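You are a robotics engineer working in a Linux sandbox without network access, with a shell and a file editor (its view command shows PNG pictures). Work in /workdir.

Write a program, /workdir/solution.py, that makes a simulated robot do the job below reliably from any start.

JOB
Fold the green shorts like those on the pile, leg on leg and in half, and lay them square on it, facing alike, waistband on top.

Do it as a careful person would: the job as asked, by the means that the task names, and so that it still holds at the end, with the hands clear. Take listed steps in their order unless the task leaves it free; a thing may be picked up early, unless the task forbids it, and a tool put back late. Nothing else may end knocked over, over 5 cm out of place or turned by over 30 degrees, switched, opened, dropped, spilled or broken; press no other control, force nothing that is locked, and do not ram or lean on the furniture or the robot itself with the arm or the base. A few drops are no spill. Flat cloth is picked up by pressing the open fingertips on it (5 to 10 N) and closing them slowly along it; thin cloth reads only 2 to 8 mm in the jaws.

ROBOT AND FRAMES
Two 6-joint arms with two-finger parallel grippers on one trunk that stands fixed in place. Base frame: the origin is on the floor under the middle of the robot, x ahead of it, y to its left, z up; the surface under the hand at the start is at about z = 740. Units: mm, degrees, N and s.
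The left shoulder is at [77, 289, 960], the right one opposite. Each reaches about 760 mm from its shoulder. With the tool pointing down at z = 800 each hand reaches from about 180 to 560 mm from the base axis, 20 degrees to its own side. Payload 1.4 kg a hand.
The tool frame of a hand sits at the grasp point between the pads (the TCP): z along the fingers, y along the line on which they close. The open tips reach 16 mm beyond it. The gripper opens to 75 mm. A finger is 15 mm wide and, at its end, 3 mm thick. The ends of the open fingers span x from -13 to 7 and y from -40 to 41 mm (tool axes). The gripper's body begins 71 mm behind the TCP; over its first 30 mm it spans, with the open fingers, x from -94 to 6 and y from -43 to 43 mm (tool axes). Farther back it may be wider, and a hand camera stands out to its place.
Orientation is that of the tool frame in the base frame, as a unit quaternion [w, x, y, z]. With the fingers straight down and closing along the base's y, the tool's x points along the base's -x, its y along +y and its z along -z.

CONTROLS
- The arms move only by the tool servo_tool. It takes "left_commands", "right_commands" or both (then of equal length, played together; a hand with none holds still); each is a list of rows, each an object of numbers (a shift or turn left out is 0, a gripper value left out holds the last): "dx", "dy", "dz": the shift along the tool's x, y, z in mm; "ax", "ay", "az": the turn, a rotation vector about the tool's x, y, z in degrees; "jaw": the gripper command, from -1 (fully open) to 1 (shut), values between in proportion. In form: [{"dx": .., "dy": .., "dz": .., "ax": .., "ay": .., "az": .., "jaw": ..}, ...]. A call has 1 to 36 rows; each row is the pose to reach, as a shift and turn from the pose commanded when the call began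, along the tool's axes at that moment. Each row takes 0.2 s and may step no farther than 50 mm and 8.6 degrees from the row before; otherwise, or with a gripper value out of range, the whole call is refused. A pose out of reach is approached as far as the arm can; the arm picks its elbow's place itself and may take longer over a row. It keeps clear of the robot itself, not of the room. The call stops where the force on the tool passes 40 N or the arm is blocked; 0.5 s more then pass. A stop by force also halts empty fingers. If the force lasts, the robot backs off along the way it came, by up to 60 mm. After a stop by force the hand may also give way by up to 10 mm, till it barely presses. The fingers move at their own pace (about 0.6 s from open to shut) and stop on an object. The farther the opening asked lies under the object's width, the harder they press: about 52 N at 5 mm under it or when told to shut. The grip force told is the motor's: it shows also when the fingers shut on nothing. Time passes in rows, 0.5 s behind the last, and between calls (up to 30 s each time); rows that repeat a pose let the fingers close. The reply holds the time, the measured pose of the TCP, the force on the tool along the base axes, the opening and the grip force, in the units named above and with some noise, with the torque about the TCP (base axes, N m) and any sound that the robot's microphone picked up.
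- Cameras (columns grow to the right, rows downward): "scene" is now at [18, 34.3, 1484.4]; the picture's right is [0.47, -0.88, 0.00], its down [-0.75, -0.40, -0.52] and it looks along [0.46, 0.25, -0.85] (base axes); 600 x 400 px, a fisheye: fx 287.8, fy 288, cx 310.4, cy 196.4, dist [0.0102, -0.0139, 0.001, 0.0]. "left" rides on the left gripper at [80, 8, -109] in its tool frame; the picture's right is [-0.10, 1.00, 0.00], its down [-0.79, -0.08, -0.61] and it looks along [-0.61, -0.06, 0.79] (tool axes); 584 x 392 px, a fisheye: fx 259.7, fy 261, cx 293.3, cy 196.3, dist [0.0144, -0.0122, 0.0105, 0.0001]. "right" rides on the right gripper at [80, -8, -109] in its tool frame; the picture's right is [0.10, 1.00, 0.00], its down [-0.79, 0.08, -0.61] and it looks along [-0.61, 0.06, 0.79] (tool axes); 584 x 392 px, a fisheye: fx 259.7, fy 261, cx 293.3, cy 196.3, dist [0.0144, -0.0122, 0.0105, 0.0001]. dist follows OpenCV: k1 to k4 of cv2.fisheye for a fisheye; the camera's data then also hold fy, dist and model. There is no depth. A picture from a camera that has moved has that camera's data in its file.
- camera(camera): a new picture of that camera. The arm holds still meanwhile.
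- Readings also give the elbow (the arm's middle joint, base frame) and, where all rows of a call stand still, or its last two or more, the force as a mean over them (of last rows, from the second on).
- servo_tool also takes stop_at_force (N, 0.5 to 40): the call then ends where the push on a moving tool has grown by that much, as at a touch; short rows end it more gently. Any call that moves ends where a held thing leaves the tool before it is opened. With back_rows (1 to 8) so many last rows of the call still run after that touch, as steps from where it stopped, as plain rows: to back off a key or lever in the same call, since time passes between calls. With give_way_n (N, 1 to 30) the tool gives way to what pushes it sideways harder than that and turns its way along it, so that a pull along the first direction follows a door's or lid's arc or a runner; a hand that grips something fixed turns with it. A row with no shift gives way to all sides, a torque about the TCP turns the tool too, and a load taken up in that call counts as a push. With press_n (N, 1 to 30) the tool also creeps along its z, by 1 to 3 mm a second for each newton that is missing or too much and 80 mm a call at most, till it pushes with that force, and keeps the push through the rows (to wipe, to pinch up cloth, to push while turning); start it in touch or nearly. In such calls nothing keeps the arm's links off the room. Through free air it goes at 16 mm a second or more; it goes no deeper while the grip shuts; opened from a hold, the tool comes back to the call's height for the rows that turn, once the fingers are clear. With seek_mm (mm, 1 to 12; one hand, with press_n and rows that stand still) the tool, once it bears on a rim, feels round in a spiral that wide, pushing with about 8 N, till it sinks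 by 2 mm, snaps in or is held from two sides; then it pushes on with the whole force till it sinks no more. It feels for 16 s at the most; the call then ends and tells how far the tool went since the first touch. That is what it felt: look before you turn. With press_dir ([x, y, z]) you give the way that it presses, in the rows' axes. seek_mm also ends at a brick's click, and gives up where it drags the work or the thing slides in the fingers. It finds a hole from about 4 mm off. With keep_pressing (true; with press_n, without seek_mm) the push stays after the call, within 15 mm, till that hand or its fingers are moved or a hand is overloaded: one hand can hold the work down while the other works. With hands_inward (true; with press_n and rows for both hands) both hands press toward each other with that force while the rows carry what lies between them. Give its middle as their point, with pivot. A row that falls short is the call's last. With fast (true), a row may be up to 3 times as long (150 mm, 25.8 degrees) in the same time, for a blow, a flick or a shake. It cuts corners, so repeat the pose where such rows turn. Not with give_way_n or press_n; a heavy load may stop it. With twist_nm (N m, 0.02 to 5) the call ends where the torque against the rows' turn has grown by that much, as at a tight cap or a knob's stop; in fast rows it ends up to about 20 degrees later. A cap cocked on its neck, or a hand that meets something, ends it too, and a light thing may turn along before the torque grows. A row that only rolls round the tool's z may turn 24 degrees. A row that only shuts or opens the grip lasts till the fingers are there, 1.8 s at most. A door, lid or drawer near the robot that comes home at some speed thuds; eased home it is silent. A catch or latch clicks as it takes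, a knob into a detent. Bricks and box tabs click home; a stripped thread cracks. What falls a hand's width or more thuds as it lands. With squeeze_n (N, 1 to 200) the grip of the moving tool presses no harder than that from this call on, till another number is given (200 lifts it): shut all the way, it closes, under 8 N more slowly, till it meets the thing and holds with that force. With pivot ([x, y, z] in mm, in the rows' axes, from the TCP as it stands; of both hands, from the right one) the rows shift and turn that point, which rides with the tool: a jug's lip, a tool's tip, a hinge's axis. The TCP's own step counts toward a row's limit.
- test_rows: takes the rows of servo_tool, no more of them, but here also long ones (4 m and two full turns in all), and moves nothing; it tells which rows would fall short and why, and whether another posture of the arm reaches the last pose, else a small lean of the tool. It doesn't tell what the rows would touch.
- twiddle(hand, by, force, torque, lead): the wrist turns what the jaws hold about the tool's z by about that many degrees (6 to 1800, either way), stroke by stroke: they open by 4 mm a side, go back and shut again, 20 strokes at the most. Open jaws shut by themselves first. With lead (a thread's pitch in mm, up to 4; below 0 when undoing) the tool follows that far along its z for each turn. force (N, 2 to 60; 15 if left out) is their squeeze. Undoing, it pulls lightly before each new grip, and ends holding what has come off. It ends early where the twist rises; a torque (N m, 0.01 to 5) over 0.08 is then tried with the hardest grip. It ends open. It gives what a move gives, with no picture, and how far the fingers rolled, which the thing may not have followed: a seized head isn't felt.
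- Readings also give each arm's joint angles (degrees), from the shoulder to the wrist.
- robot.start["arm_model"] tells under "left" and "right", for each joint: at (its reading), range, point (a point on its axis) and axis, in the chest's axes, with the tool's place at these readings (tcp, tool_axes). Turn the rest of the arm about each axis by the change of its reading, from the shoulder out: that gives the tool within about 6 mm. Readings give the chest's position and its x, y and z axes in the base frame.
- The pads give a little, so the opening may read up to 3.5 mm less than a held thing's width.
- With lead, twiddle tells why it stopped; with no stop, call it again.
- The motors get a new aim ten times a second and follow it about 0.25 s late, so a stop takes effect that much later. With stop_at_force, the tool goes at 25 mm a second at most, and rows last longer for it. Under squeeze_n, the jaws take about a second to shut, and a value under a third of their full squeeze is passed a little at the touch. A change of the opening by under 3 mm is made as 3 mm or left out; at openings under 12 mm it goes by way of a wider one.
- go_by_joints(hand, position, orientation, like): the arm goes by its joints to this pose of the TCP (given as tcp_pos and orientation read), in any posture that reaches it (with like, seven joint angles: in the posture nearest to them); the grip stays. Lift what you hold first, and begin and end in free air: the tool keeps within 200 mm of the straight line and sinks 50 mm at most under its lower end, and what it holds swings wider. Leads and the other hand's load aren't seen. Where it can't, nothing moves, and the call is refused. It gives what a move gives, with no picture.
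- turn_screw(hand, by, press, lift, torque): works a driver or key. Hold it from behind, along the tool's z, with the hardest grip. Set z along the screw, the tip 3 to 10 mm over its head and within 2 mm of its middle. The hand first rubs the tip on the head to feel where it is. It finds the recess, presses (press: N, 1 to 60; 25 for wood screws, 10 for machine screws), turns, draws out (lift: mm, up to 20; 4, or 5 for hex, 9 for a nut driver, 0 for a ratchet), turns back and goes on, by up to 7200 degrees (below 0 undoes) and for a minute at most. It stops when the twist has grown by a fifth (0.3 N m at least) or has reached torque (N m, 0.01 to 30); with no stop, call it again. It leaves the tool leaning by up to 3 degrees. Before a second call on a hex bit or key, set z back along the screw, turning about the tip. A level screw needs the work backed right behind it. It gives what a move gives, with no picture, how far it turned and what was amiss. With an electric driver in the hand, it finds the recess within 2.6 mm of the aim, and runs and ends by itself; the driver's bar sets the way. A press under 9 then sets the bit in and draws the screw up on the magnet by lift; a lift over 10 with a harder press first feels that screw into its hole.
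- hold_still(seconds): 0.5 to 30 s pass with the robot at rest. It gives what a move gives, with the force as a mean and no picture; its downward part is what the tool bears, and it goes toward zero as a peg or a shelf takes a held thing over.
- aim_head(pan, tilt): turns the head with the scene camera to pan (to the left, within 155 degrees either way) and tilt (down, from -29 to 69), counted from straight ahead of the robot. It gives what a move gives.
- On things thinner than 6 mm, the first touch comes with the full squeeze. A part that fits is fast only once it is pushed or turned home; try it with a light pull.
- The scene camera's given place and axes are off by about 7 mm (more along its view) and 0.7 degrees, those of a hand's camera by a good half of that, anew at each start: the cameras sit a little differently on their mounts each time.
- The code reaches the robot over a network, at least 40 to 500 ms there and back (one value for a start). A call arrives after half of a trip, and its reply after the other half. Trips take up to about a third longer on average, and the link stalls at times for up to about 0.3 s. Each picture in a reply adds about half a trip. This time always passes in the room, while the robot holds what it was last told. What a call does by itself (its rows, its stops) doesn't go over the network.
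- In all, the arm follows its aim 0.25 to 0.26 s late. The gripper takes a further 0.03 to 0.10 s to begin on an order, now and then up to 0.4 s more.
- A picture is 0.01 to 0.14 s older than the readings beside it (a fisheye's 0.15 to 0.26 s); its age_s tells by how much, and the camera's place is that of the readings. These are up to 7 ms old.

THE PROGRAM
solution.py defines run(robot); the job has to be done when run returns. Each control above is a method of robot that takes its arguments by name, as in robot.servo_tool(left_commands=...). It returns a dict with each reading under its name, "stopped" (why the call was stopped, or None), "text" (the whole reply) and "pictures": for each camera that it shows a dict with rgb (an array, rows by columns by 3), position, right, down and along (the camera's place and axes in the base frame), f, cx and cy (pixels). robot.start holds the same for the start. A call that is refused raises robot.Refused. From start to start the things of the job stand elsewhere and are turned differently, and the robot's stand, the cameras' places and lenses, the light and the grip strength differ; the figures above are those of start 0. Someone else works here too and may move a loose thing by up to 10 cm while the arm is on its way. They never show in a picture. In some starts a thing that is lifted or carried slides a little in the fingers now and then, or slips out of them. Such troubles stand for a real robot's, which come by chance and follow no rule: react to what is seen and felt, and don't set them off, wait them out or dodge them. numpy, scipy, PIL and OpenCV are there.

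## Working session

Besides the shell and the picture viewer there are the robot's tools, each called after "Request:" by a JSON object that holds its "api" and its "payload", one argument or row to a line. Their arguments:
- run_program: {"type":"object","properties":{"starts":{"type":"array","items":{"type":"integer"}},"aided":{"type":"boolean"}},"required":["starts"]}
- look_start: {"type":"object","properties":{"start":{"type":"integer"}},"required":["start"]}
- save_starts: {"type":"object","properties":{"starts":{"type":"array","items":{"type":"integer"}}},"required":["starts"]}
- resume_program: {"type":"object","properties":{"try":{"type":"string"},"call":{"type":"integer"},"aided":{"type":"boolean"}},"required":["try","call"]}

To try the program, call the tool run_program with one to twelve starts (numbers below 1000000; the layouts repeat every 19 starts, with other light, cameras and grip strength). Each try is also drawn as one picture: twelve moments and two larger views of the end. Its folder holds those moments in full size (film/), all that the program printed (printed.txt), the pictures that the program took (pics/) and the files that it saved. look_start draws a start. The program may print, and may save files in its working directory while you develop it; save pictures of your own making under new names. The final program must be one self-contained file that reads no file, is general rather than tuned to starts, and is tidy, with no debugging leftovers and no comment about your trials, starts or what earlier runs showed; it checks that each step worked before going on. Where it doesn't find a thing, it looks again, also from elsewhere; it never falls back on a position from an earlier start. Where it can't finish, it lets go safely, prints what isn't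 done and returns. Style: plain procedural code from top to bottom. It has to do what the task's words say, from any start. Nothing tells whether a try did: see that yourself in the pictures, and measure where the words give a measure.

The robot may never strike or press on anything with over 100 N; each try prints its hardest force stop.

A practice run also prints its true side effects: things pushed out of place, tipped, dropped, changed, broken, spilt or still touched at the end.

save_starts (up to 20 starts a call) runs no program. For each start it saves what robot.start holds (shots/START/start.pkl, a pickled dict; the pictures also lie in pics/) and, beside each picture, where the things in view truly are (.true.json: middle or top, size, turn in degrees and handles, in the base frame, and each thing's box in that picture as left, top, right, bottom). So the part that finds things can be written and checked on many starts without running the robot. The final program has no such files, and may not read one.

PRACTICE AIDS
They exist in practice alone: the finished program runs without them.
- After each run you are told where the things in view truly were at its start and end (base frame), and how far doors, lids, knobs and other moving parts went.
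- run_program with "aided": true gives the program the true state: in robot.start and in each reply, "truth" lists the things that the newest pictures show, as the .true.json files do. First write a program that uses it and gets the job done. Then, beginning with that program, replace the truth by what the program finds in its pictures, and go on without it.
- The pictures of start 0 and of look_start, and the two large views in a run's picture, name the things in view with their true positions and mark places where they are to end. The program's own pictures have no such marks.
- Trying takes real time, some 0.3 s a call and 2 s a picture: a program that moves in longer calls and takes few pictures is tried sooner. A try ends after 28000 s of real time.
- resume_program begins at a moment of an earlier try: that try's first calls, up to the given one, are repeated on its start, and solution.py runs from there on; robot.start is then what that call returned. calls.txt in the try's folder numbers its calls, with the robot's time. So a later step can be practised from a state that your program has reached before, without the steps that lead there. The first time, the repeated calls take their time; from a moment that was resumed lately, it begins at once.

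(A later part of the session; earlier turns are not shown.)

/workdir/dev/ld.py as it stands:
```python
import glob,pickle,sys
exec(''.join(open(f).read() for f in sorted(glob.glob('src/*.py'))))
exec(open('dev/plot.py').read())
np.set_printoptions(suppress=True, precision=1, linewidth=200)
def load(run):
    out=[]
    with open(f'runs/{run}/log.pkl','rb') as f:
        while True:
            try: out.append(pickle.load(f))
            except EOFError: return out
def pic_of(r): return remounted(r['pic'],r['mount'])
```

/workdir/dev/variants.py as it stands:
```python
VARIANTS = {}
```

```bash
cd /workdir; ls; ls dev | head -100; wc -l src/*; cat src/a_head.py
```

```text
dev
pics
runs
shots
solution.py
src
start0
a.png
b.png
b1.py
b2.py
b3.py
b4.py
b5.py
b6.py
b7.py
b8.py
b9.py
build.py
c.png
c1.py
c2.py
cal.pkl
cal.py
col.py
d1.py
d2.py
d3.py
d4.py
d5.py
d6.py
d7.py
d8.py
d9.py
dry.py
e1.py
e10.py
e11.py
e12.py
e13.py
e14.py
e15.py
e16.py
e17.py
e18.py
e19.py
e2.py
e20.py
e21.py
e22.py
e23.py
e24.py
e3.py
e30.py
e31.py
e4.py
e5.py
e6.py
e7.py
e8.py
e9.py
ends.txt
f1.pkl
f1.py
f2.py
f3.py
f4.py
f5.py
fa.py
fin.py
fu.py
fv.py
g.py
g1.pkl
g1.py
g10.py
g11.py
g12.py
g13.py
g2.py
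g3.py
g4.py
g5.py
g6.py
g7.py
g8.py
g9.pkl
g9.py
h1.py
h2.pkl
h2.py
hp.py
hv.py
hw.py
hz.py
k1.py
kin.py
last.py
ld.py
lib0.py
lib1.py
m_right.png
m_scene.png
mk.py
mk12.sh
montage.py
ov.py
   69 src/a_head.py
  251 src/b_see.py
  247 src/c_move.py
  438 src/d_steps.py
 1005 total
"""Folds the green shorts leg on leg and in half, and lays them square on the pile.

Lengths are in mm and angles in degrees, in the base frame. A garment's own frame has
"along" toward its waistband and "across" to the left of that.
"""
import contextlib
import re

import cv2
import numpy as np
from scipy.ndimage import gaussian_filter1d, map_coordinates
from scipy.optimize import least_squares
from scipy.spatial import cKDTree
from scipy.spatial.transform import Rotation
from scipy.stats import theilslopes

HANDS = ("left", "right")
UP = np.array([0., 0., 1.])
DOWN = np.diag([-1., 1., -1.])
TABLE = 740.
PIECE = 16.                                     # thickness of a folded garment
BULGE = 7.                                      # how much wider than the pile's top a garment on it looks, at each edge
TIP = 16.                                       # from the grasp point to the fingertips
PLATE = {"front": 154., "back": -70., "side": 401., "top": 900.}   # the robot's own base plate
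FOOT = {"left": np.array([60., 300., 960.]), "right": np.array([60., -300., 960.])}
JOINT_RANGE = np.array([[-140, 165], [-80, 112], [36, 168], [-82, 82], [20, 160], [-112, 112]], float)
JOINT_STIFFNESS = np.array([80, 80, 80, 10, 10, 10]) * 1000.       # N mm per radian
HEM_GRIP, WAIST_GRIP = 52., 55.                 # how far inside the hem and the waist the centre line is pinched
TOP_LEG_LEAD = 4.                               # the upper leg lands farther out; the pinch is set toward it by this much
CRIMP = 200.                                    # how far below the waist the centre seam is crimped
HEM_X, TUG = 255., 35.                          # the held hems are drawn back to this x, and by this much at least
LEFT_REACH = 618.                               # how far from its foot the left hand can press
FOLD_ROLL, FOLD_SHRINK = 11., 47.               # the second fold gains this much length as it rolls out, and loses this much width
FOLD_INSET = {"left": 24., "right": 49.}        # how far inside the edges it is pinched
TOW_DIAGONAL, TOW_ARM = -128., 235.             # a towed bundle trails its corner at this angle and distance
TOW_STRETCH = np.array([-18., -10.])            # how far the grip moves from the opposite corner as it is lowered
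TOW_SETTLE = np.array([12., -17.])              # how its length and width on the pile differ from those seen on the table
TOW_BLIND, TOW_MARGIN = 125., 10.               # the last stretch, across the pile's edge, is towed unseen and ends this short
TOW_ASIDE, TOW_RELAX = -23.5, 0.77              # the grip settles this far beside the diagonal, by this share
TOW_UPRIGHT, TOW_LEAN = 560., 0.26              # beyond this reach the hand leans out and pushes the bundle aside, by this share
TOW_SKEW = 2.3                                  # the waistband and crease are turned this much against the bundle as a whole

state = {}                                      # the robot, its last reading, the commanded poses and the cameras' mounts


class Failed(Exception):
    """A step that could not be done."""


def unit(heading):
    """The level unit vector with this heading."""
    return np.array([np.cos(np.radians(heading)), np.sin(np.radians(heading)), 0.])


def heading_of(v):
    return np.degrees(np.arctan2(v[1], v[0]))


def place(frame, along, across, z=TABLE):
    """The point with these coordinates in a frame (origin, heading), at height z."""
    origin, heading = frame
    return np.append((origin + along * unit(heading) + across * unit(heading + 90))[:2], z)


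def own(frame, points):
    """The coordinates (along, across) of points in a frame (origin, heading)."""
    origin, heading = frame
    return (points - origin) @ unit(heading), (points - origin) @ unit(heading + 90)
```

```bash
cd /workdir; cat src/d_steps.py
```

```text
# ---------------------------------------------------------------- the job

def find(measure, name):
    """Measures something in the head camera's picture; where that fails, looks again with the head turned."""
    found = measure(look("scene"))
    if found is None:
        for pan, tilt in ((-20, 60), (20, 60), (0, 66)):
            state["reading"] = state["robot"].aim_head(pan=pan, tilt=tilt)
            found = measure(look("scene"))
            if found is not None:
                break
        state["reading"] = state["robot"].aim_head(pan=0, tilt=58)
    if found is None:
        raise Failed(f"{name} could not be made out")
    return found


def pile_in(pic):
    """The pile's top piece: the frame at its middle, its size and its outline in that frame."""
    points = pile_outline(pic)
    if len(points) < 100:
        return None
    frame, length, width = box_of(points, 0, 45)
    if not (200 < length < 350 and 230 < width < 400):
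        return None
    return {"frame": frame, "length": length, "width": width, "outline": np.stack(own(frame, points), 1)}


def followed(pile, pic):
    """Sets the pile's frame anew where the part of it that is in view shows that it has been moved."""
    points = pile_outline(pic)[::3]
    along, across = own(pile["frame"], points)
    outside = (abs(along) > pile["length"] / 2 + 12) | (abs(across) > pile["width"] / 2 + 15)
    if len(points) > 35 and outside.sum() > 6:
        edge, (origin, heading) = cKDTree(pile["outline"]), pile["frame"]

        def misfit(v):
            return np.minimum(edge.query(np.stack(own((origin + [v[0], v[1], 0], heading + v[2]), points), 1))[0], 15)

        shifts = np.arange(-110., 111, 10)
        best = min(([x, y, turn] for x in shifts for y in shifts for turn in range(-20, 21, 5)), key=lambda v: misfit(v).sum())
        best = least_squares(misfit, best, loss="cauchy", f_scale=3, x_scale=[3, 3, 1]).x
        if misfit(best).mean() < 0.8 * misfit(np.zeros(3)).mean():
            pile["frame"] = origin + [best[0], best[1], 0], heading + best[2]
    return pile


def leg_on_leg_in(pic):
    """Shorts folded leg on leg: their frame at the corner between waistband and crease, outline and size."""
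    points = on_plane(pic, green_rim(pic), TABLE + 13)
    if len(points) < 100:
        return None
    frame = corner_of(points[points[:, 0] > points[:, 0].max() - 300], 8, 25)
    along, across = own(frame, points)
    if not (along < -380).any():
        return None
    return {"frame": frame, "outline": points, "length": -np.percentile(along, 5), "width": -np.percentile(across[along < -380], 1)}


def get_ready():
    """Clears the head camera's view and finds how that camera sits."""
    state["reading"] = state["robot"].aim_head(pan=0, tilt=58)
    park(*HANDS)
    state["mount"]["scene"] = head_error(look("scene"))


def bring_within_reach():
    """Draws the open shorts sideways by a hip till the left arm will reach their waist. Returns them as they lie then."""
    for _ in range(4):
        shorts = find(open_shorts, "the open shorts")
        heading = shorts["frame"][1]
        waist = place((shorts["waist"], heading), min(HEM_X - shorts["hem"][0], -TUG), 0)
        y = waist[1]
        if np.linalg.norm((waist - FOOT["left"])[:2]) < LEFT_REACH + 10 and max(y, shorts["hem"][1]) < 190:
            return shorts
        hand, side = ("left", 1) if y < 85 else ("right", -1)
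        hip = place(shorts["frame"], -0.52 * shorts["length"], side * 0.36 * shorts["width"], TABLE + 2)
        draw(hand, hip, np.clip(side * (85 - y), 45, 170) * unit(heading + side * 90), 0, 0)
        park(hand)
    raise Failed("the shorts could not be brought within reach")


def crimp_seam(shorts):
    """Pinches a ridge into the centre seam above the crotch, for the fold to follow. Returns whether it did."""
    heading = shorts["frame"][1]

    def seam():
        return seam_offset(look("left"), (place((read("left")[0], heading), 0, 0, TABLE + 4), heading), (-55, -14), 50)

    pose = reach("left", place(shorts["frame"], -CRIMP, 0, TABLE + 2), heading, free=(12, 50, 0))
    swing({"left": raised(pose, 70)}, jaw=75)
    calibrate("left")
    offset = seam()
    if offset is None or abs(offset) > 28:
        return False
    pose = pose[0] + (offset - 4) * unit(heading + 90), pose[1]
    if not pinch({"left": pose}, 40, lambda hand: (seam() or 0) * unit(heading + 90), 3):
        return False
    set_jaws(["left"], 20)
    move({"left": [raised(state["aim"]["left"], 80)]})
    park("left")
    return True


def both_legs_follow(tip, heading):
    """Lifts the pinched hems and tugs them back; a leg that isn't held stays behind."""
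    before = hem_edges(look("right"), (read("right")[0], heading))
    move({"right": [reach("right", place((tip, heading), along, 0, TABLE + 45), heading, -5, side)
                    for along, side in ((0, 10), (-TUG, 38))]}, step=25)
    return holds("right") and not (hem_edges(look("right"), (read("right")[0], heading)) - before > 0.65 * TUG).any()


def take_hems(shorts):
    """Draws the legs together with the right hand's fingertips and pinches up both at their inner edges. Returns whether it did."""
    heading = shorts["frame"][1]

    def pose_at(point, along=0, across=0):
        return reach("right", place((point, heading), along, across, TABLE + 2), heading, free=(12, 50, 0))

    pose = pose_at(shorts["hem"])
    swing({"right": raised(pose, 70)}, jaw=75)
    calibrate("right")
    slit = slit_near(look("right"), (shorts["hem"] + 6 * UP, heading))
    if slit is None or np.hypot(*slit[:2]) > 32 or abs(slit[2] - shorts["gap"]) > 15:
        return False
    for _ in range(9):
        pose = press({"right": pose}, 75)["right"]
        slit = slit_near(look("right"), (read("right")[0], heading))
        if slit is None:
            break
        along, across, gap = slit
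        if gap < 8 and abs(across) < 3 and abs(along) < 12:
            shut({"right": pose})
            if state["reading"]["right_width"] > 3:
                if both_legs_follow(pose[0], heading):
                    return True
                pose = pose_at(pose[0], -TUG)
            reopen({"right": pose}, 75)
        elif gap >= 8 and abs(across) + gap / 2 < 34 and abs(along) < 20:
            set_jaws(["right"], 75 - min(gap - 3, 56))
        lift_off({"right": pose})
        tip, turn = pose_at(pose[0], along if abs(along) > 6 else 0, across)
        pose = tip, pose[1] if tip[0] > 285 else turn
    lift_off({"right": pose})
    return False


def take_waist(spot, heading):
    """Pinches up the centre seam with the left hand, where it meets the waistband."""
    spot = spot - max(np.linalg.norm((spot - FOOT["left"])[:2]) - LEFT_REACH, 0) * unit(heading) + 2 * UP
    swing({"left": raised(reach("left", spot, heading, free=(12, 50, 0)), 60)}, jaw=75)
    calibrate("left")
    below = place((read("left")[0], heading), 0, 0, TABLE + 6)
    seam = centre_seam(look("left"), (below, heading))
    if seam is not None:
        spot = place((spot, heading), 0, seam + own((spot, heading), below)[1] - TOP_LEG_LEAD, spot[2])
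    pose = reach("left", spot, heading, free=(12, 50, 0))
    if not pinch({"left": pose}, 44, lambda hand: -own((spot, heading), read(hand)[0])[1] * unit(heading + 90), 4):
        raise Failed("the waist could not be pinched up")


def check_grips(hands, what):
    if not all(map(holds, hands)):
        raise Failed(f"the shorts slipped from the fingers {what}")


def persist(step, failure):
    """Tries a step on the open shorts, each time after a new look with the hands clear. Returns the shorts as last seen."""
    for _ in range(3):
        shorts = bring_within_reach()
        if step(shorts):
            return shorts
        park(*HANDS)
    raise Failed(failure)


def fold_leg_on_leg():
    """Takes the shorts by their centre line, at the hems and the waist, and lays them leg on leg."""
    persist(crimp_seam, "the centre seam could not be crimped")
    shorts = persist(take_hems, "the hems could not be pinched up")
    heading, tip = shorts["frame"][1], state["aim"]["right"][0]
    if tip[0] > HEM_X:
        move({"right": [reach("right", place((tip, heading), HEM_X - tip[0], 0, tip[2]), heading, -5, 38)]}, step=25)
    take_waist(place((shorts["waist"], heading), own((shorts["hem"], heading), read("right")[0])[0], 0), heading)
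    lay_leg_on_leg()


def lay_leg_on_leg():
    """Lifts the held shorts till their halves hang together, and lays them down to the left, trailing all the way."""
    waist, hem = (read(hand)[0] * [1, 1, 0] for hand in HANDS)
    span = np.linalg.norm(waist - hem)

    def carry(stations, step):
        """Each station: the waist's grip, the centre line's heading and slack, the hem's height, and how both hands tip sideways."""
        ways = {"left": [], "right": []}
        for tip, line, slack, height, left_side, right_side in stations:
            ways["left"].append(reach("left", tip, min(line, 12), 30, left_side))
            ways["right"].append(reach("right", place((np.array(tip), line), slack - span, 0, height), min(line, 12), -8, right_side))
        move(ways, step)

    line, top = heading_of(waist - hem), np.array([604., -10., 0.])
    carry([(waist + 800 * UP - 6 * unit(line), line, 16, 830, -12, 38),
           (0.7 * waist + 0.3 * top + 900 * UP, 0.7 * line + 6, 16, 930, -30, 35),
           (top + 985 * UP, 18, 16, 1035, -35, 25)], 35)
    check_grips(HANDS, "as they were lifted")
    carry([((604, -8, 958), 18, 16, 992, -35, 15), ((610, 80, 922), 16, 15, 942, -35, 15),
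           ((616, 153, 884), 14, 14, 900, -35, 15), ((620, 203, 849), 12.5, 12, 865, -35, 15),
           ((623, 275, 790), 11, 9, 805, -35, 15), ((624, 305, 765), 10, 6, 765, -30, 15)], 25)
    set_jaws(HANDS, 36)
    waist, hem = (state["aim"][hand][0] + 33 * unit(100) for hand in HANDS)
    move({"left": [reach("left", waist, 9, 30, -25), reach("left", waist + 85 * UP, 9, 30, -10)],
          "right": [reach("right", hem, 9, -8, 15), reach("right", hem + 85 * UP + 10 * unit(-80), 9, -8, 20)]}, step=25)
    park(*HANDS)


def flatten_crease():
    """Draws the slack out of the crease on either side of the crotch, and pats the crease flat."""
    frame = find(leg_on_leg_in, "the shorts, folded leg on leg")["frame"]
    for along, across in ((-330, -22), (-230, -5)):
        draw("left", place(frame, along, across, TABLE + 3), 30 * unit(frame[1] + 90), frame[1] - 90, 30)
    park("left")
    frame = find(leg_on_leg_in, "the shorts, folded leg on leg")["frame"]
    spots = [(along, -10) for along in np.linspace(-20, -275, 6)] + [(-370, -40), (-425, -52)]
    pat("left", [place(frame, *spot, TABLE + 2) for spot in spots], frame[1])
    park("left")


def fold_line(folded, pile):
    """The frame at the middle of the fold that gives the pile's size; a slant of the fold swings the hems outward."""
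    frame = waist_corner(folded["outline"], folded["frame"]) or folded["frame"]
    along, across = own(frame, folded["outline"])
    width = -np.percentile(across[along < -380], 1)
    slant = np.clip((pile["width"] + FOLD_SHRINK - width) / 330, 0.03, 0.165)
    return place(frame, FOLD_ROLL - pile["length"], -130), frame[1] - np.degrees(slant)


def fold_in_half(pile):
    """Lifts the shorts along the fold line and lays them down toward the robot, waistband on top.

    The right hand keeps its hold on the fold.
    """
    folded = find(leg_on_leg_in, "the shorts, folded leg on leg")
    if not (430 < folded["length"] < 520 and 265 < folded["width"] < 350):
        raise Failed("the shorts do not lie leg on leg")
    frame = fold_line(folded, pile)
    heading, (along, across) = frame[1], own(frame, folded["outline"])
    right_edge, left_edge = np.percentile(across[abs(along) < 25], [20, 80])
    spots = {"left": place(frame, 0, left_edge - FOLD_INSET["left"], TABLE + 4),
             "right": place(frame, 0, right_edge + FOLD_INSET["right"], TABLE + 4)}
    poses = {hand: reach(hand, spots[hand], heading - 90, lean, free=(12, 50, 0)) for hand, lean in zip(HANDS, (18, -18))}
    for hand, pose in poses.items():
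        swing({hand: raised(pose, 110)})
        move({hand: [raised(pose, 80)]}, jaw=70)

    def miss(hand):
        along, across = own((read(hand)[0], heading), spots[hand])
        return along * unit(heading) + 0.6 * across * unit(heading + 90)

    if not pinch(poses, 70, miss, 4.5):
        raise Failed("the fold could not be pinched up")
    left, right = (read(hand)[0] * [1, 1, 0] for hand in HANDS)
    span = np.linalg.norm(left - right)

    def carry(stations, step):
        """Each station: the left grip, the garment's heading, the hands' tip sideways, their leans and their slack."""
        ways = {"left": [], "right": []}
        for tip, line, side, left_lean, right_lean, pull in stations:
            ways["left"].append(reach("left", tip, line - 90, left_lean, side))
            ways["right"].append(reach("right", np.array(tip) + (span + pull) * unit(line - 90), line - 90, right_lean, side))
        move(ways, step)

    line = heading_of(left - right) - 90
    carry([(left + 830 * UP, line, 0, 18, -15, 5), (left + [0, -8, 930], line + 1, 0, 16, -8, 10),
           (left + [30, -28, 1040], line + 4, 15, 14, 0, 15), ((570, 150, 1045), 18, 35, 12, 6, 22)], 35)
    check_grips(HANDS, "as they were lifted")
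    carry([((560, 147, 1005), 18, 35, 12, 6, 22), ((529, 105, 965), 18, 35, 12, 6, 22), ((464, 84, 920), 18, 35, 12, 6, 22),
           ((378, 72, 865), 18, 30, 12, 6, 22), ((313, 67, 815), 18, 20, 18, -3, 22), ((260, 60, 768), 18, 10, 18, -3, 22)], 25)
    let_go({"left": 22 * unit(198) + 8 * unit(108)})
    park("left")
    check_grips(["right"], "as they were laid down")


def bundle_in(pic, pile, guess):
    """The folded shorts: their frame at the corner between waistband and crease, and their outline."""
    points = draped_outline(pic, pile)
    frame = waist_corner(points, corner_of(points, guess, 20)) if len(points) > 80 else None
    return frame and {"frame": frame, "outline": points}


def find_bundle(pile, guess, follow=False):
    """Looks for the folded shorts; with follow, also for whether the pile has been moved."""
    return find(lambda pic: bundle_in(pic, followed(pile, pic) if follow else pile, guess), "the folded shorts")


def fold_at(bundle, level):
    """How far along its frame the bundle's folded edge lies, at this level across it."""
    along, across = own(bundle["frame"], bundle["outline"])
    return along[abs(across - level) < 25].min(initial=0)


def trailed(heading, shift):
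    """The bundle's heading after its grip has been pulled a short way."""
    return heading + np.degrees(shift @ unit(heading + TOW_DIAGONAL + 90) / TOW_ARM)


def tow_path(tip, heading, steering, distance):
    """Where the grip and the heading go when the bundle trails a grip that is pulled off its diagonal by these angles."""
    path = []
    for angle in steering:
        for _ in range(3):
            shift = distance / len(steering) / 3 * unit(heading + TOW_DIAGONAL + angle)
            tip, heading = tip + shift, trailed(heading, shift)
        path.append((tip, heading))
    return path


def tow_plan(heading, grip, pile):
    """The path, and its length, on which the grip lays the bundle square on the pile, steering least at the end.

    grip is the fingertips' place from the bundle's middle, in the bundle's axes.
    """
    tip, goal_heading = read("right")[0] * [1, 1, 0], pile["frame"][1] + TOW_SKEW
    goal = place((pile["frame"][0], goal_heading), *grip, 0)
    count = int(np.clip(np.linalg.norm(goal - tip) / 30, 1, 14))
    farthest = max(570, np.linalg.norm((goal - FOOT["right"])[:2]))

    def misfit(v):
        path = tow_path(tip, heading, v[:-1], v[-1])
        beyond = [max(0, np.linalg.norm((p - FOOT["right"])[:2]) - farthest) for p, _ in path]
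        middle = place(path[-1], *-grip) - pile["frame"][0]
        weights = 0.03 + 0.6 * np.exp(-v[-1] * np.linspace(1, 0, count) / 100) * min(1, v[-1] / 400)
        return [*middle[:2], 2.5 * (path[-1][1] - goal_heading), *v[:-1] * weights, *np.diff(v[:-1]) * 0.04, *beyond, 0.01 * v[-1]]

    v = least_squares(misfit, [*np.zeros(count), np.linalg.norm(goal - tip) + 1], x_scale=[10] * count + [50],
                      bounds=([-60] * count + [0], [60] * count + [2000])).x
    return tow_path(tip, heading, v[:-1], v[-1]), v[-1]


def tow(path, distance):
    """Pulls the grip along the first quarter of a path, lower toward its end. Returns the heading and the length left."""
    lag = np.clip(state["aim"]["right"][0] - read("right")[0], [-32, -32, -24], 32)
    way = []
    for i, (point, heading) in enumerate(path[:int(np.ceil(len(path) / 4))]):
        left_to_go = distance * (1 - (i + 1) / len(path))
        high = np.clip((left_to_go - 20) / 110, 0, 1)
        way.append(reach("right", point + (TABLE + 2 * PIECE + 25 + 35 * high) * UP + lag, heading - 90, 0, 14 + 11 * high))
    move({"right": way})
    check_grips(["right"], "on their way to the pile")
    return trailed(heading, read("right")[0] - point), left_to_go


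def settled(grip, pile):
    """Where a grip seen on the way will lie from the bundle's middle at the end of the blind stretch."""
    aside = unit(TOW_DIAGONAL + 90)[:2]
    beyond = max(0, np.linalg.norm((place(pile["frame"], -110, -110) - FOOT["right"])[:2]) - TOW_UPRIGHT)
    shift = TOW_RELAX * (TOW_ASIDE - grip @ aside) - TOW_LEAN * beyond
    return grip + TOW_STRETCH + shift * aside - TOW_MARGIN * unit(TOW_DIAGONAL)[:2]


def lay_on_pile(pile):
    """Draws the folded shorts by their corner onto the pile, steering by the head camera."""
    bundle = find_bundle(pile, 18, follow=True)
    length = -np.median([fold_at(bundle, level) for level in range(-30, -200, -20)])
    width = -np.percentile(own(bundle["frame"], bundle["outline"])[1], 1)
    size, like = np.array([length, width]), np.array([pile["length"], pile["width"]])
    if (abs(size - like) > 60).any():
        raise Failed("the shorts do not lie folded in half")
    to_corner = np.clip(size + TOW_SETTLE, like - 30, like + 30) / 2

    def held(bundle):
        return bundle["frame"][1], own(bundle["frame"], read("right")[0]) + to_corner

    heading, grip = held(bundle)
    for _ in range(20):
        heading, left_to_go = tow(*tow_plan(heading, settled(grip, pile), pile))
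        if left_to_go < 1:
            break
        if left_to_go > TOW_BLIND:
            heading, grip = held(find_bundle(pile, heading, follow=True))
    for _ in range(3):
        path, distance = tow_plan(*held(find_bundle(pile, heading)), pile)
        if distance < 5:
            break
        heading, _ = tow(path, distance)
    let_go({"right": 22 * unit(heading + 180)})
    park("right")


def flatten_bundle(pile):
    """Pats the crease and the fold flat."""
    bundle = find_bundle(pile, pile["frame"][1])
    frame, height = bundle["frame"], TABLE + 2 * PIECE + 5
    pat("right", [place(frame, at, -17, height) for at in np.linspace(-25, fold_at(bundle, -40) + 22, 5)], frame[1])
    pat("right", [place(frame, fold_at(bundle, at) + 14, at, height) for at in np.linspace(-70, -235, 4)], frame[1] - 90)
    park("right")


def check_result(pile):
    """Measures the folded shorts against the pile."""
    def outline(pic):
        points = on_plane(pic, green_rim(pic), TABLE + 2 * PIECE + 14)
        return own(pile["frame"], points) if len(points) > 80 else None

    along, across = find(outline, "the folded shorts")
    beyond = np.array([np.percentile(sign * values, 98) - pile[size] / 2 - BULGE
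                       for values, size in ((along, "length"), (across, "width")) for sign in (1, -1)])
    if max(*abs(beyond), *abs(beyond[::2] + beyond[1::2])) > 25:
        raise Failed(f"the shorts are not square on the pile: their edges lie {beyond.round()} mm beyond it (far, near, left, right)")


def set_down():
    """Lowers what the hands still hold, lets go and takes them clear."""
    hands = [hand for hand in HANDS if state["reading"][hand + "_width"] < 25]
    drop = {hand: min(0, TABLE + 2 * PIECE + 25 - state["aim"][hand][0][2]) for hand in hands if holds(hand)}
    move({hand: [raised(state["aim"][hand], drop[hand])] for hand in drop})
    set_jaws(hands, 50)
    move({hand: [raised(state["aim"][hand], 70)] for hand in hands})
    park(*HANDS)


def run(robot):
    state.update(robot=robot, reading=robot.start, adrift=set(), mount={camera: np.zeros(6) for camera in (*HANDS, "scene")})
    state["aim"] = {hand: read(hand) for hand in HANDS}
    try:
        get_ready()
        fold_leg_on_leg()
        flatten_crease()
        pile = find(pile_in, "the pile")
        fold_in_half(pile)
        lay_on_pile(pile)
        flatten_bundle(pile)
        check_result(pile)
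        print("Done: the shorts lie folded on the pile.")
    except (Failed, robot.Refused) as trouble:
        print("Not done:", trouble)
        with contextlib.suppress(Failed, robot.Refused):
            set_down()
```

```bash
cd /workdir; cat dev/fu.py; echo ------; cat dev/fv.py; echo ------; cat dev/ends.txt | tail -14; ls runs | tail -20; cat dev/build.py
```

```text
# fu.py RUNPREFIX ncols : end state of runs without a log, from their pictures and dev/ends.txt
exec(open('dev/ld.py').read())
import json,os
from PIL import Image
def rd(f):
    j=json.load(open(f[:-4]+'.json')); p={k:np.array(v) if isinstance(v,list) else v for k,v in j.items()}; p['rgb']=np.array(Image.open(f).convert('RGB')); return p
if not os.path.exists('dev/piles.pkl'):
    P={}
    for d in sorted(glob.glob('runs/089*')+glob.glob('runs/090*')+glob.glob('runs/093*')):
        T={t['name']:t for q in load(d[5:]) for t in q['truth'] or []}
        b=max([t for k,t in T.items() if k.startswith('folded')],key=lambda t:t['centre'][2]); P[int(d.split('start')[1])%19]=(np.array(b['centre'],float)*[1,1,0],b['yaw']+90)
    pickle.dump(P,open('dev/piles.pkl','wb'))
P=pickle.load(open('dev/piles.pkl','rb'))
ENDS={l.split()[0]:np.c_[np.array(l.split()[1:],float).reshape(-1,2),np.zeros(6)] for l in open('dev/ends.txt')}
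def scenes(d):
    F=sorted(glob.glob(d+'/pics/*scene.png')); e=head_error(rd(F[1])); return [remounted(rd(f),e) for f in F[1:]]
if __name__=='__main__' and len(sys.argv)>2:
  ims=[]; n=int(sys.argv[2]); S=[]
  for d in sorted(sum([glob.glob(f'runs/{p}*') for p in sys.argv[1].split(',')],[])):
    fr=P[int(d.split('start')[1])%19]; pic=scenes(d)[-1]; c=fr[0]
    im,px=canvas(pic,782,c[0]-220,c[0]+220,c[1]-230,c[1]+230,460/(1900//n))
    im=np.clip(im*(215/np.percentile(im,90)),0,255).astype(np.uint8)
    rect(im,px,fr,-139,139,-158.5,158.5,(255,0,255))
    E=ENDS[d[5:]]
    for q,col in zip(E[1:],[(255,0,0),(0,0,255),(0,0,255),(255,0,0),(0,255,255)]): cv2.circle(im,px(q),3,col,1,cv2.LINE_AA)
    Q=np.array(own(fr,E)).T; f=lambda q:' '.join(f'({a:.0f},{c:.0f})' for a,c in q)
    a,c=own(fr,on_plane(pic,rim(green_mask(pic),-tints(pic)[0],0.2),780))
    edges=np.array([Q[3:,0].max()-139,-a.min()-5-139,max(Q[5,1],c.max()-14)-158.5,-Q[1:3,1].min()-158.5]); S.append([*Q[0],*Q[5],*edges])
    print(d[5:],'mid',f(Q[:1]),'hems',f(Q[1:3]),'waist',f(Q[3:]),f'seen a {a.min():.0f}..{a.max():.0f} c {c.min():.0f}..{c.max():.0f} edges',edges.round(),'size',(edges[::2]+edges[1::2]).round())
    cv2.putText(im,d[5:],(4,14),0,0.5,(0,0,255),1); ims.append(im)
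  print(np.mean(S,0),np.std(S,0,ddof=1)); sheet(ims,n)
------
import sys; pre=sys.argv[1]; sys.argv=sys.argv[:1]
exec(open('dev/fu.py').read())
for d in sorted(glob.glob(f'runs/{pre}*')):
    fr=P[int(d.split('start')[1])%19]; S=scenes(d)
    F=sorted(glob.glob(d+'/pics/*scene.png'))[1:]; N=[int(os.path.basename(f)[:3]) for f in F]
    k=max(i for i in range(len(N)-1) if N[i+1]-N[i]>18 and i<len(N)-6)  # look before the second fold
    pile=pile_in(S[k-1]); B=bundle_in(S[k+1],pile,18)
    size=np.array([-np.median([fold_at(B, level) for level in range(-30, -200, -20)]),-np.percentile(own(B['frame'],B['outline'])[1],1)])
    tc=np.clip(size+TOW_SETTLE,np.array([pile['length'],pile['width']])-30,np.array([pile['length'],pile['width']])+30)/2
    j=[i for i in range(k+1,len(N)-1) if N[i+1]-N[i]>3][0]
    out=[]
    for pic in S[j:-1]:
        f=bundle_in(pic,pile,fr[1]+3)['frame']; m=place(f,*-tc,0); dg,pp=own((pile['frame'][0],pile['frame'][1]-128),m)
        out.append(f"d{dg:4.0f} p{pp:4.0f} h{f[1]-pile['frame'][1]:4.1f}")
    print(d[5:],size.round(),' | '.join(out))
------
094_start209 379 -566  508 -702 476 -713 540 -569 529 -585  493 -410
094_start210 348 -607  418 -769 408 -781 515 -639 517 -609  482 -452
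094_start211 388 -628  468 -794 446 -811 539 -676 537 -662  530 -485
094_start212 399 -599  531 -742 510 -745 553 -615 548 -591  503 -437
094_start213 344 -508  420 -683 412 -687 502 -546 508 -519  472 -354
094_start215 386 -557  444 -728 408 -743 517 -644 522 -624  551 -456
094_start217 433 -510  549 -662 514 -667 589 -522 588 -542  550 -359
094_start218 378 -720  521 -828 505 -852 545 -686 533 -678  441 -525
094_start219 397 -663  536 -773 519 -794 559 -652 553 -651  479 -483
094_start221 491 -495  584 -661 552 -664 634 -524 640 -527  616 -342
094_start225 397 -632  516 -761 498 -773 562 -634 560 -627  497 -457
094_start226 441 -477  498 -651 464 -663 582 -545 585 -535  603 -358
093_start163
093_start164
093_start165
093_start166
093_start167
093_start168
093_start170
093_start180
094_start209
094_start210
094_start211
094_start212
094_start213
094_start215
094_start217
094_start218
094_start219
094_start221
094_start225
094_start226
# build.py [final | RUN CALL EXP] : builds solution.py
import sys,glob,pickle,re
src=''.join(open(f).read() for f in sorted(glob.glob('src/*.py')))
if sys.argv[1:2]!=['final']:
    stages=[n for n in ('get_ready','crimp_seam','take_hems','fold_leg_on_leg','lay_leg_on_leg','flatten_crease','flatten_bundle','fold_in_half','lay_on_pile','check_result','nudge') if f'def {n}(' in src]
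    traced=[n for n in ('head_error','hand_error','open_shorts','slit_near','hem_edges','centre_seam','seam_offset','leg_on_leg_in','pile_in','tip_error','bundle_in','tow_plan','fold_line','pile_shift','misfit_on') if f'def {n}(' in src]
    src+=f'\nSTAGES={stages}\nTRACED={traced}\nRESUME=None\n'
    if len(sys.argv)==2:
        src+=open(f'dev/{sys.argv[1]}.py').read()
    if len(sys.argv)>3:
        m=pickle.load(open(f'runs/{sys.argv[1]}/marks.pkl','rb'))[int(sys.argv[2])]
        print('resume before',m[0])
        src+=f'RESUME=({sys.argv[2]},{m[1]!r})\n'+open(f'dev/{sys.argv[3]}.py').read()
    src=src.replace('#VARIANTS#',open('dev/variants.py').read())
    src+=open('dev/tail.py').read()
open('solution.py','w').write(src)
compile(src,'solution.py','exec')
```

```bash
cd /workdir; cat src/b_see.py
```

```text
# ---------------------------------------------------------------- pictures

def project(pic, points):
    """The pixels at which a fisheye picture shows these points."""
    d = np.asarray(points, float) - pic["position"]
    x, y = d @ pic["right"], d @ pic["down"]
    r = np.hypot(x, y) + 1e-9
    t = np.arctan2(r, d @ pic["along"])
    t = t * np.polyval([*pic["dist"][::-1], 1], t ** 2)
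    return np.stack([pic["cx"] + pic["f"] * t * x / r, pic["cy"] + pic["fy"] * t * y / r], -1)


def rays(pic, pixels):
    """The directions in which these pixels look."""
    a, b = (pixels[..., 0] - pic["cx"]) / pic["f"], (pixels[..., 1] - pic["cy"]) / pic["fy"]
    t = bent = np.hypot(a, b) + 1e-9
    for _ in range(6):
        t = bent / np.polyval([*pic["dist"][::-1], 1], t ** 2)
    local = np.stack([a * np.sin(t) / bent, b * np.sin(t) / bent, np.cos(t)], -1)
    return local @ np.array([pic["right"], pic["down"], pic["along"]])


def on_plane(pic, pixels, z):
    """The points at height z that these pixels show."""
    d = rays(pic, pixels)
    return pic["position"] + d * ((z - pic["position"][2]) / np.minimum(d[..., 2], -1e-3))[..., None]


def remounted(pic, error):
    """The picture with its camera shifted by error[:3] and turned by error[3:], in the camera's axes."""
    axes = np.array([pic["right"], pic["down"], pic["along"]]).T
    right, down, along = (axes @ Rotation.from_rotvec(error[3:], degrees=True).as_matrix()).T
    return dict(pic, position=pic["position"] + axes @ error[:3], right=right, down=down, along=along)


def sample(image, pixels):
    return map_coordinates(np.asarray(image, np.float32), [pixels[..., 1], pixels[..., 0]], order=1, mode="nearest")


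def steepest(image, lines):
    """On each line of pixels: where the image rises most, and by how much."""
    rise = gaussian_filter1d(sample(image, lines), 3, axis=1, order=1, mode="nearest")
    return lines[np.arange(len(lines)), rise.argmax(1)], 10 * rise.max(1)


def tints(pic):
    """Greenness, warmth and lightness of each pixel, against the picture's own white."""
    rgb = cv2.GaussianBlur(pic["rgb"].astype(np.float32), (0, 0), 0.8) + 4
    pale = np.where(rgb.max(2) < 250, rgb.min(2), 0)
    r, g, b = np.log(rgb / np.median(rgb[pale >= np.percentile(pale, 92)], axis=0)).transpose(2, 0, 1)
    return (g - r) + 0.63 * (g - b), (g - b) - 0.63 * (g - r), np.exp((r + g + b) / 3)


def blobs(mask, share):
    """The connected parts of a mask that have at least this share of the largest one's area."""
    mask = cv2.morphologyEx(mask.astype(np.uint8), cv2.MORPH_OPEN, np.ones((3, 3), np.uint8))
    _, labels, stats, _ = cv2.connectedComponentsWithStats(mask)
    areas = np.append(0, stats[1:, cv2.CC_STAT_AREA])
    return (areas >= max(share * areas.max(), 60))[labels]


def green_mask(pic):
    green, _, light = tints(pic)
    mask = (green > 0.16) & (light > 0.2)
    if mask.any():
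        mask &= light > 0.5 * np.median(light[mask])
    return blobs(mask, 0.1)


def rim(mask, image, least):
    """The pixels, to a fraction, where the masked thing ends with a rise of the image."""
    contours = cv2.findContours(mask.astype(np.uint8), cv2.RETR_LIST, cv2.CHAIN_APPROX_NONE)[0]
    if not contours:
        return np.zeros((0, 2))
    at = np.vstack(contours)[:, 0]
    outward = -np.stack(np.gradient(cv2.GaussianBlur(mask.astype(np.float32), (0, 0), 1.5))[::-1], -1)[at[:, 1], at[:, 0]]
    outward /= np.linalg.norm(outward, axis=1, keepdims=True) + 1e-9
    pixels, rise = steepest(image, at[:, None] + outward[:, None] * np.arange(-2.5, 4, 0.25)[:, None])
    return pixels[rise > least * np.percentile(rise, 75)]


def green_rim(pic):
    rgb = pic["rgb"].astype(np.float32)
    return rim(green_mask(pic), rgb[..., 0] + rgb[..., 2], 0.25)


def head_error(pic):
    """How the head camera sits on its mount, from the edges of the robot's base plate."""
    front, back, side, top = PLATE.values()
    edges = [((front, y), (1, 0)) for y in np.linspace(-390, 390, 40)]
    for s in (-1, 1):
        edges += [((back, s * y), (-1, 0)) for y in np.linspace(250, 390, 10)]
        edges += [((x, s * side), (0, s)) for x in (*np.linspace(-60, 10, 8), 122, 128, 134, 140)]
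    points, normals = np.array([(*p, top) for p, _ in edges]), np.array([(*n, 0) for _, n in edges])
    error = np.zeros(6)
    for span in (24, 6):
        lines = project(remounted(pic, error), points[:, None] + normals[:, None] * np.arange(-span, span, 0.4)[:, None])
        pixels, _ = steepest(pic["rgb"].mean(2), lines)
        error = least_squares(lambda e: np.append(((on_plane(remounted(pic, e), pixels, top) - points) * normals).sum(1) / 1.5,
                                                  e / [4, 4, 8, 0.45, 0.45, 0.45]), error, loss="soft_l1").x
    return error


def outer_line(values):
    """Where the outermost dense row of these coordinates lies, and how many of them it holds."""
    grid = np.percentile(values, 98) + np.arange(-16, 3, 0.5)
    weight = np.exp(-0.5 * ((values - grid[:, None]) / 2.5) ** 2).sum(1)
    return grid[weight.argmax()], weight.max()


def corner_of(points, guess, span):
    """The frame at the square corner of an outline whose edges face about this heading and to the left of it."""
    fits = [(outer_line(points @ unit(h)), outer_line(points @ unit(h + 90)), h) for h in guess + np.arange(-span, span, 0.5)]
    (far, _), (left, _), heading = max(fits, key=lambda f: f[0][1] + f[1][1])
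    return far * unit(heading) + left * unit(heading + 90), heading


def waist_corner(points, frame):
    """A corner's frame, turned halfway to the run of the waistband and set on the outline's outer edges, or None."""
    along, across = own(frame, points)
    waist, crease = (along > -35) & (across < -25) & (across > -170), (across > -35) & (along > -235)
    if min(waist.sum(), crease.sum()) < 8:
        return None
    frame = frame[0], frame[1] - np.degrees(np.arctan(theilslopes(along[waist], across[waist])[0])) / 2
    along, across = own(frame, points)
    return place(frame, np.median(along[waist]), np.percentile(across[crease], 80), 0), frame[1]


def pile_mask(pic):
    """The pile's top piece: warm-coloured, and lying on the table to the right."""
    green, warm, light = tints(pic)
    x, y, _ = on_plane(pic, np.stack(np.meshgrid(*map(np.arange, green.shape[::-1])), -1), TABLE + 2 * PIECE).transpose(2, 0, 1)
    near = (x > 130) & (x < 720) & (y < -150) & (y > -1000)
    ground = np.median(warm[near & (abs(green) < 0.1) & (warm < 0.2) & (light > 0.5)])
    mask = blobs((warm > ground + 0.13) & (abs(green) < 0.13) & (light > 0.35), 0)
    count, labels = cv2.connectedComponents(mask.astype(np.uint8))
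    return blobs((np.bincount(labels[near], minlength=count) > 0.95 * np.bincount(labels.ravel()))[labels] & mask, 0.1)


def pile_outline(pic):
    rgb = pic["rgb"].astype(np.float32)
    return on_plane(pic, rim(pile_mask(pic), rgb[..., 2] - rgb[..., 0], 0.25), TABLE + PIECE + 2)


def draped_outline(pic, pile):
    """The outline of the folded shorts, which lie on the table, on the pile or across its edge."""
    pixels = rim(green_mask(pic), -tints(pic)[0], 0.2)
    points = on_plane(pic, pixels, TABLE + 10)
    for share in np.linspace(0, 1, 17):
        higher = on_plane(pic, pixels, TABLE + 10 + 2 * PIECE * share)
        along, across = own(pile["frame"], higher)
        beside = np.hypot((abs(along) - pile["length"] / 2).clip(0), (abs(across) - pile["width"] / 2).clip(0))
        points[beside <= 60 * (1 - share)] = higher[beside <= 60 * (1 - share)]
    return points


def box_of(points, guess, span):
    """The frame at the middle of a folded garment's outline, with its length and width."""
    def straightness(heading):
        return sum(outer_line(points @ unit(heading + side))[1] for side in (0, 90, 180))
    heading = max(guess + np.arange(-span, span, 0.5), key=straightness)
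    far, left, near = (outer_line(points @ unit(heading + side))[0] for side in (0, 90, 180))
    right = np.percentile(points @ unit(heading - 90), 99)
    return ((far - near) / 2 * unit(heading) + (left - right) / 2 * unit(heading + 90), heading), far + near, left + right


def leg_gap(points, frame, along):
    """The middle and width of the gap between the legs at this level; no width where none is seen."""
    a, c = own(frame, points)
    c = np.sort(c[(abs(a - along) < 15) & (abs(c) < 70)])
    if len(c) < 6:
        return 0., 0.
    split = (c[1] + c[-2]) / 2
    left, right = np.median(c[c >= split]), np.median(c[c <= split])
    return (left + right) / 2, left - right


def open_shorts(pic):
    """Shorts that lie open: their frame at the middle of the waist, length, width, and the gap between the legs."""
    points = on_plane(pic, green_rim(pic), TABLE + 6)
    if len(points) < 150:
        return None
    heading = 0.
    for _ in range(2):
        left, right = (points[np.argmax(points @ unit(heading + side))] for side in (40, -40))
        heading = heading_of(left - right) - 90
    frame = (left + right) / 2, heading
    along, across = own(frame, points)
    length = -np.percentile(along[abs(across) < 130], 5)
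    middle, gap = leg_gap(points, frame, HEM_GRIP - length)
    if not (350 < length < 650 and 280 < np.linalg.norm(left - right) < 520 and abs(heading) < 35):
        return None
    return {"frame": frame, "length": length, "width": np.ptp(across), "gap": gap,
            "hem": place(frame, HEM_GRIP - length, middle), "waist": place(frame, -WAIST_GRIP, 0)}


def slit_near(pic, frame):
    """From a frame's origin to the point between the legs where the hems are pinched: along, across, and the gap there."""
    points = on_plane(pic, green_rim(pic), frame[0][2])
    along, across = own(frame, points)
    hems = along[(abs(abs(across) - 70) < 28) & (abs(along + HEM_GRIP) < 45)]
    if len(hems) < 10:
        return None
    return np.median(hems) + HEM_GRIP, *leg_gap(points, frame, -8)


def hem_edges(pic, frame):
    """How far ahead of a frame's origin the left and the right hem lie; nan for one that isn't seen."""
    along, across = own(frame, on_plane(pic, rim(green_mask(pic), -tints(pic)[0], 0.2), TABLE + 6))
    hems = [along[(abs(across - side) < 28) & (abs(along + 90) < 110)] for side in (70, -70)]
    return np.array([np.percentile(hem, 10) if len(hem) > 5 else np.nan for hem in hems])


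def seam_offset(pic, frame, stretch, span):
    """How far to the left of a frame's origin a thin dark seam runs, over this stretch along it, or None."""
    along, across = np.meshgrid(np.arange(*stretch), np.arange(-span, span, 0.5), indexing="ij")
    grey = np.log(cv2.GaussianBlur(pic["rgb"].mean(2), (0, 0), 0.7) + 4)
    best = (0., None)
    for slant in np.arange(-0.3, 0.31, 0.02):
        points = frame[0] + along[..., None] * unit(frame[1]) + (across + slant * along)[..., None] * unit(frame[1] + 90)
        profile = sample(grey, project(pic, points)).mean(0)
        depth = np.minimum(profile[:-14], profile[14:]) - profile[7:-7]
        best = max(best, (depth.max(), across[0, 7 + depth.argmax()]), key=lambda b: b[0])
    return best[1] if best[0] > 0.02 else None


def centre_seam(pic, frame):
    """How far to the left of a frame's origin the centre seam meets the waistband, or None."""
    band = seam_offset(pic, (frame[0], frame[1] - 90), (-60, 60), 60)
    return None if band is None else seam_offset(pic, (frame[0] + band * unit(frame[1]), frame[1]), (-24, -5), 35)


def hand_error(pic, pose):
    """How a hand's camera sits on its mount, from where it sees the tips of the open fingers."""
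    tip, turn = pose
    light = tints(pic)[2]
    seen, expected = [], []
    for side in (-39.7, 39.7):
        x, y = np.meshgrid(np.arange(28, -25, -0.5), side + np.arange(-15, 15, 0.25), indexing="ij")
        pixels = project(pic, tip + np.stack([x, y, 0 * x], -1) @ turn.T)
        shade = sample(light, pixels)
        dark = shade < (np.percentile(shade, 3) + np.percentile(shade[:15], 20)) / 2
        row = min(np.argmax(dark.sum(1) >= 8) + 2, len(dark) - 1)
        if row < 5 or not 6 <= dark[row].sum() <= 40:
            return None
        seen.append(pixels[row][dark[row]].mean(0))
        expected.append(tip + turn @ [4.3, side, 0])
    fit = least_squares(lambda e: np.append((project(remounted(pic, e), expected) - seen) / 0.8,
                                            e / [3, 3, 5, 0.3, 0.3, 0.3]), np.zeros(6))
    return fit.x if fit.cost < 12 else None
```

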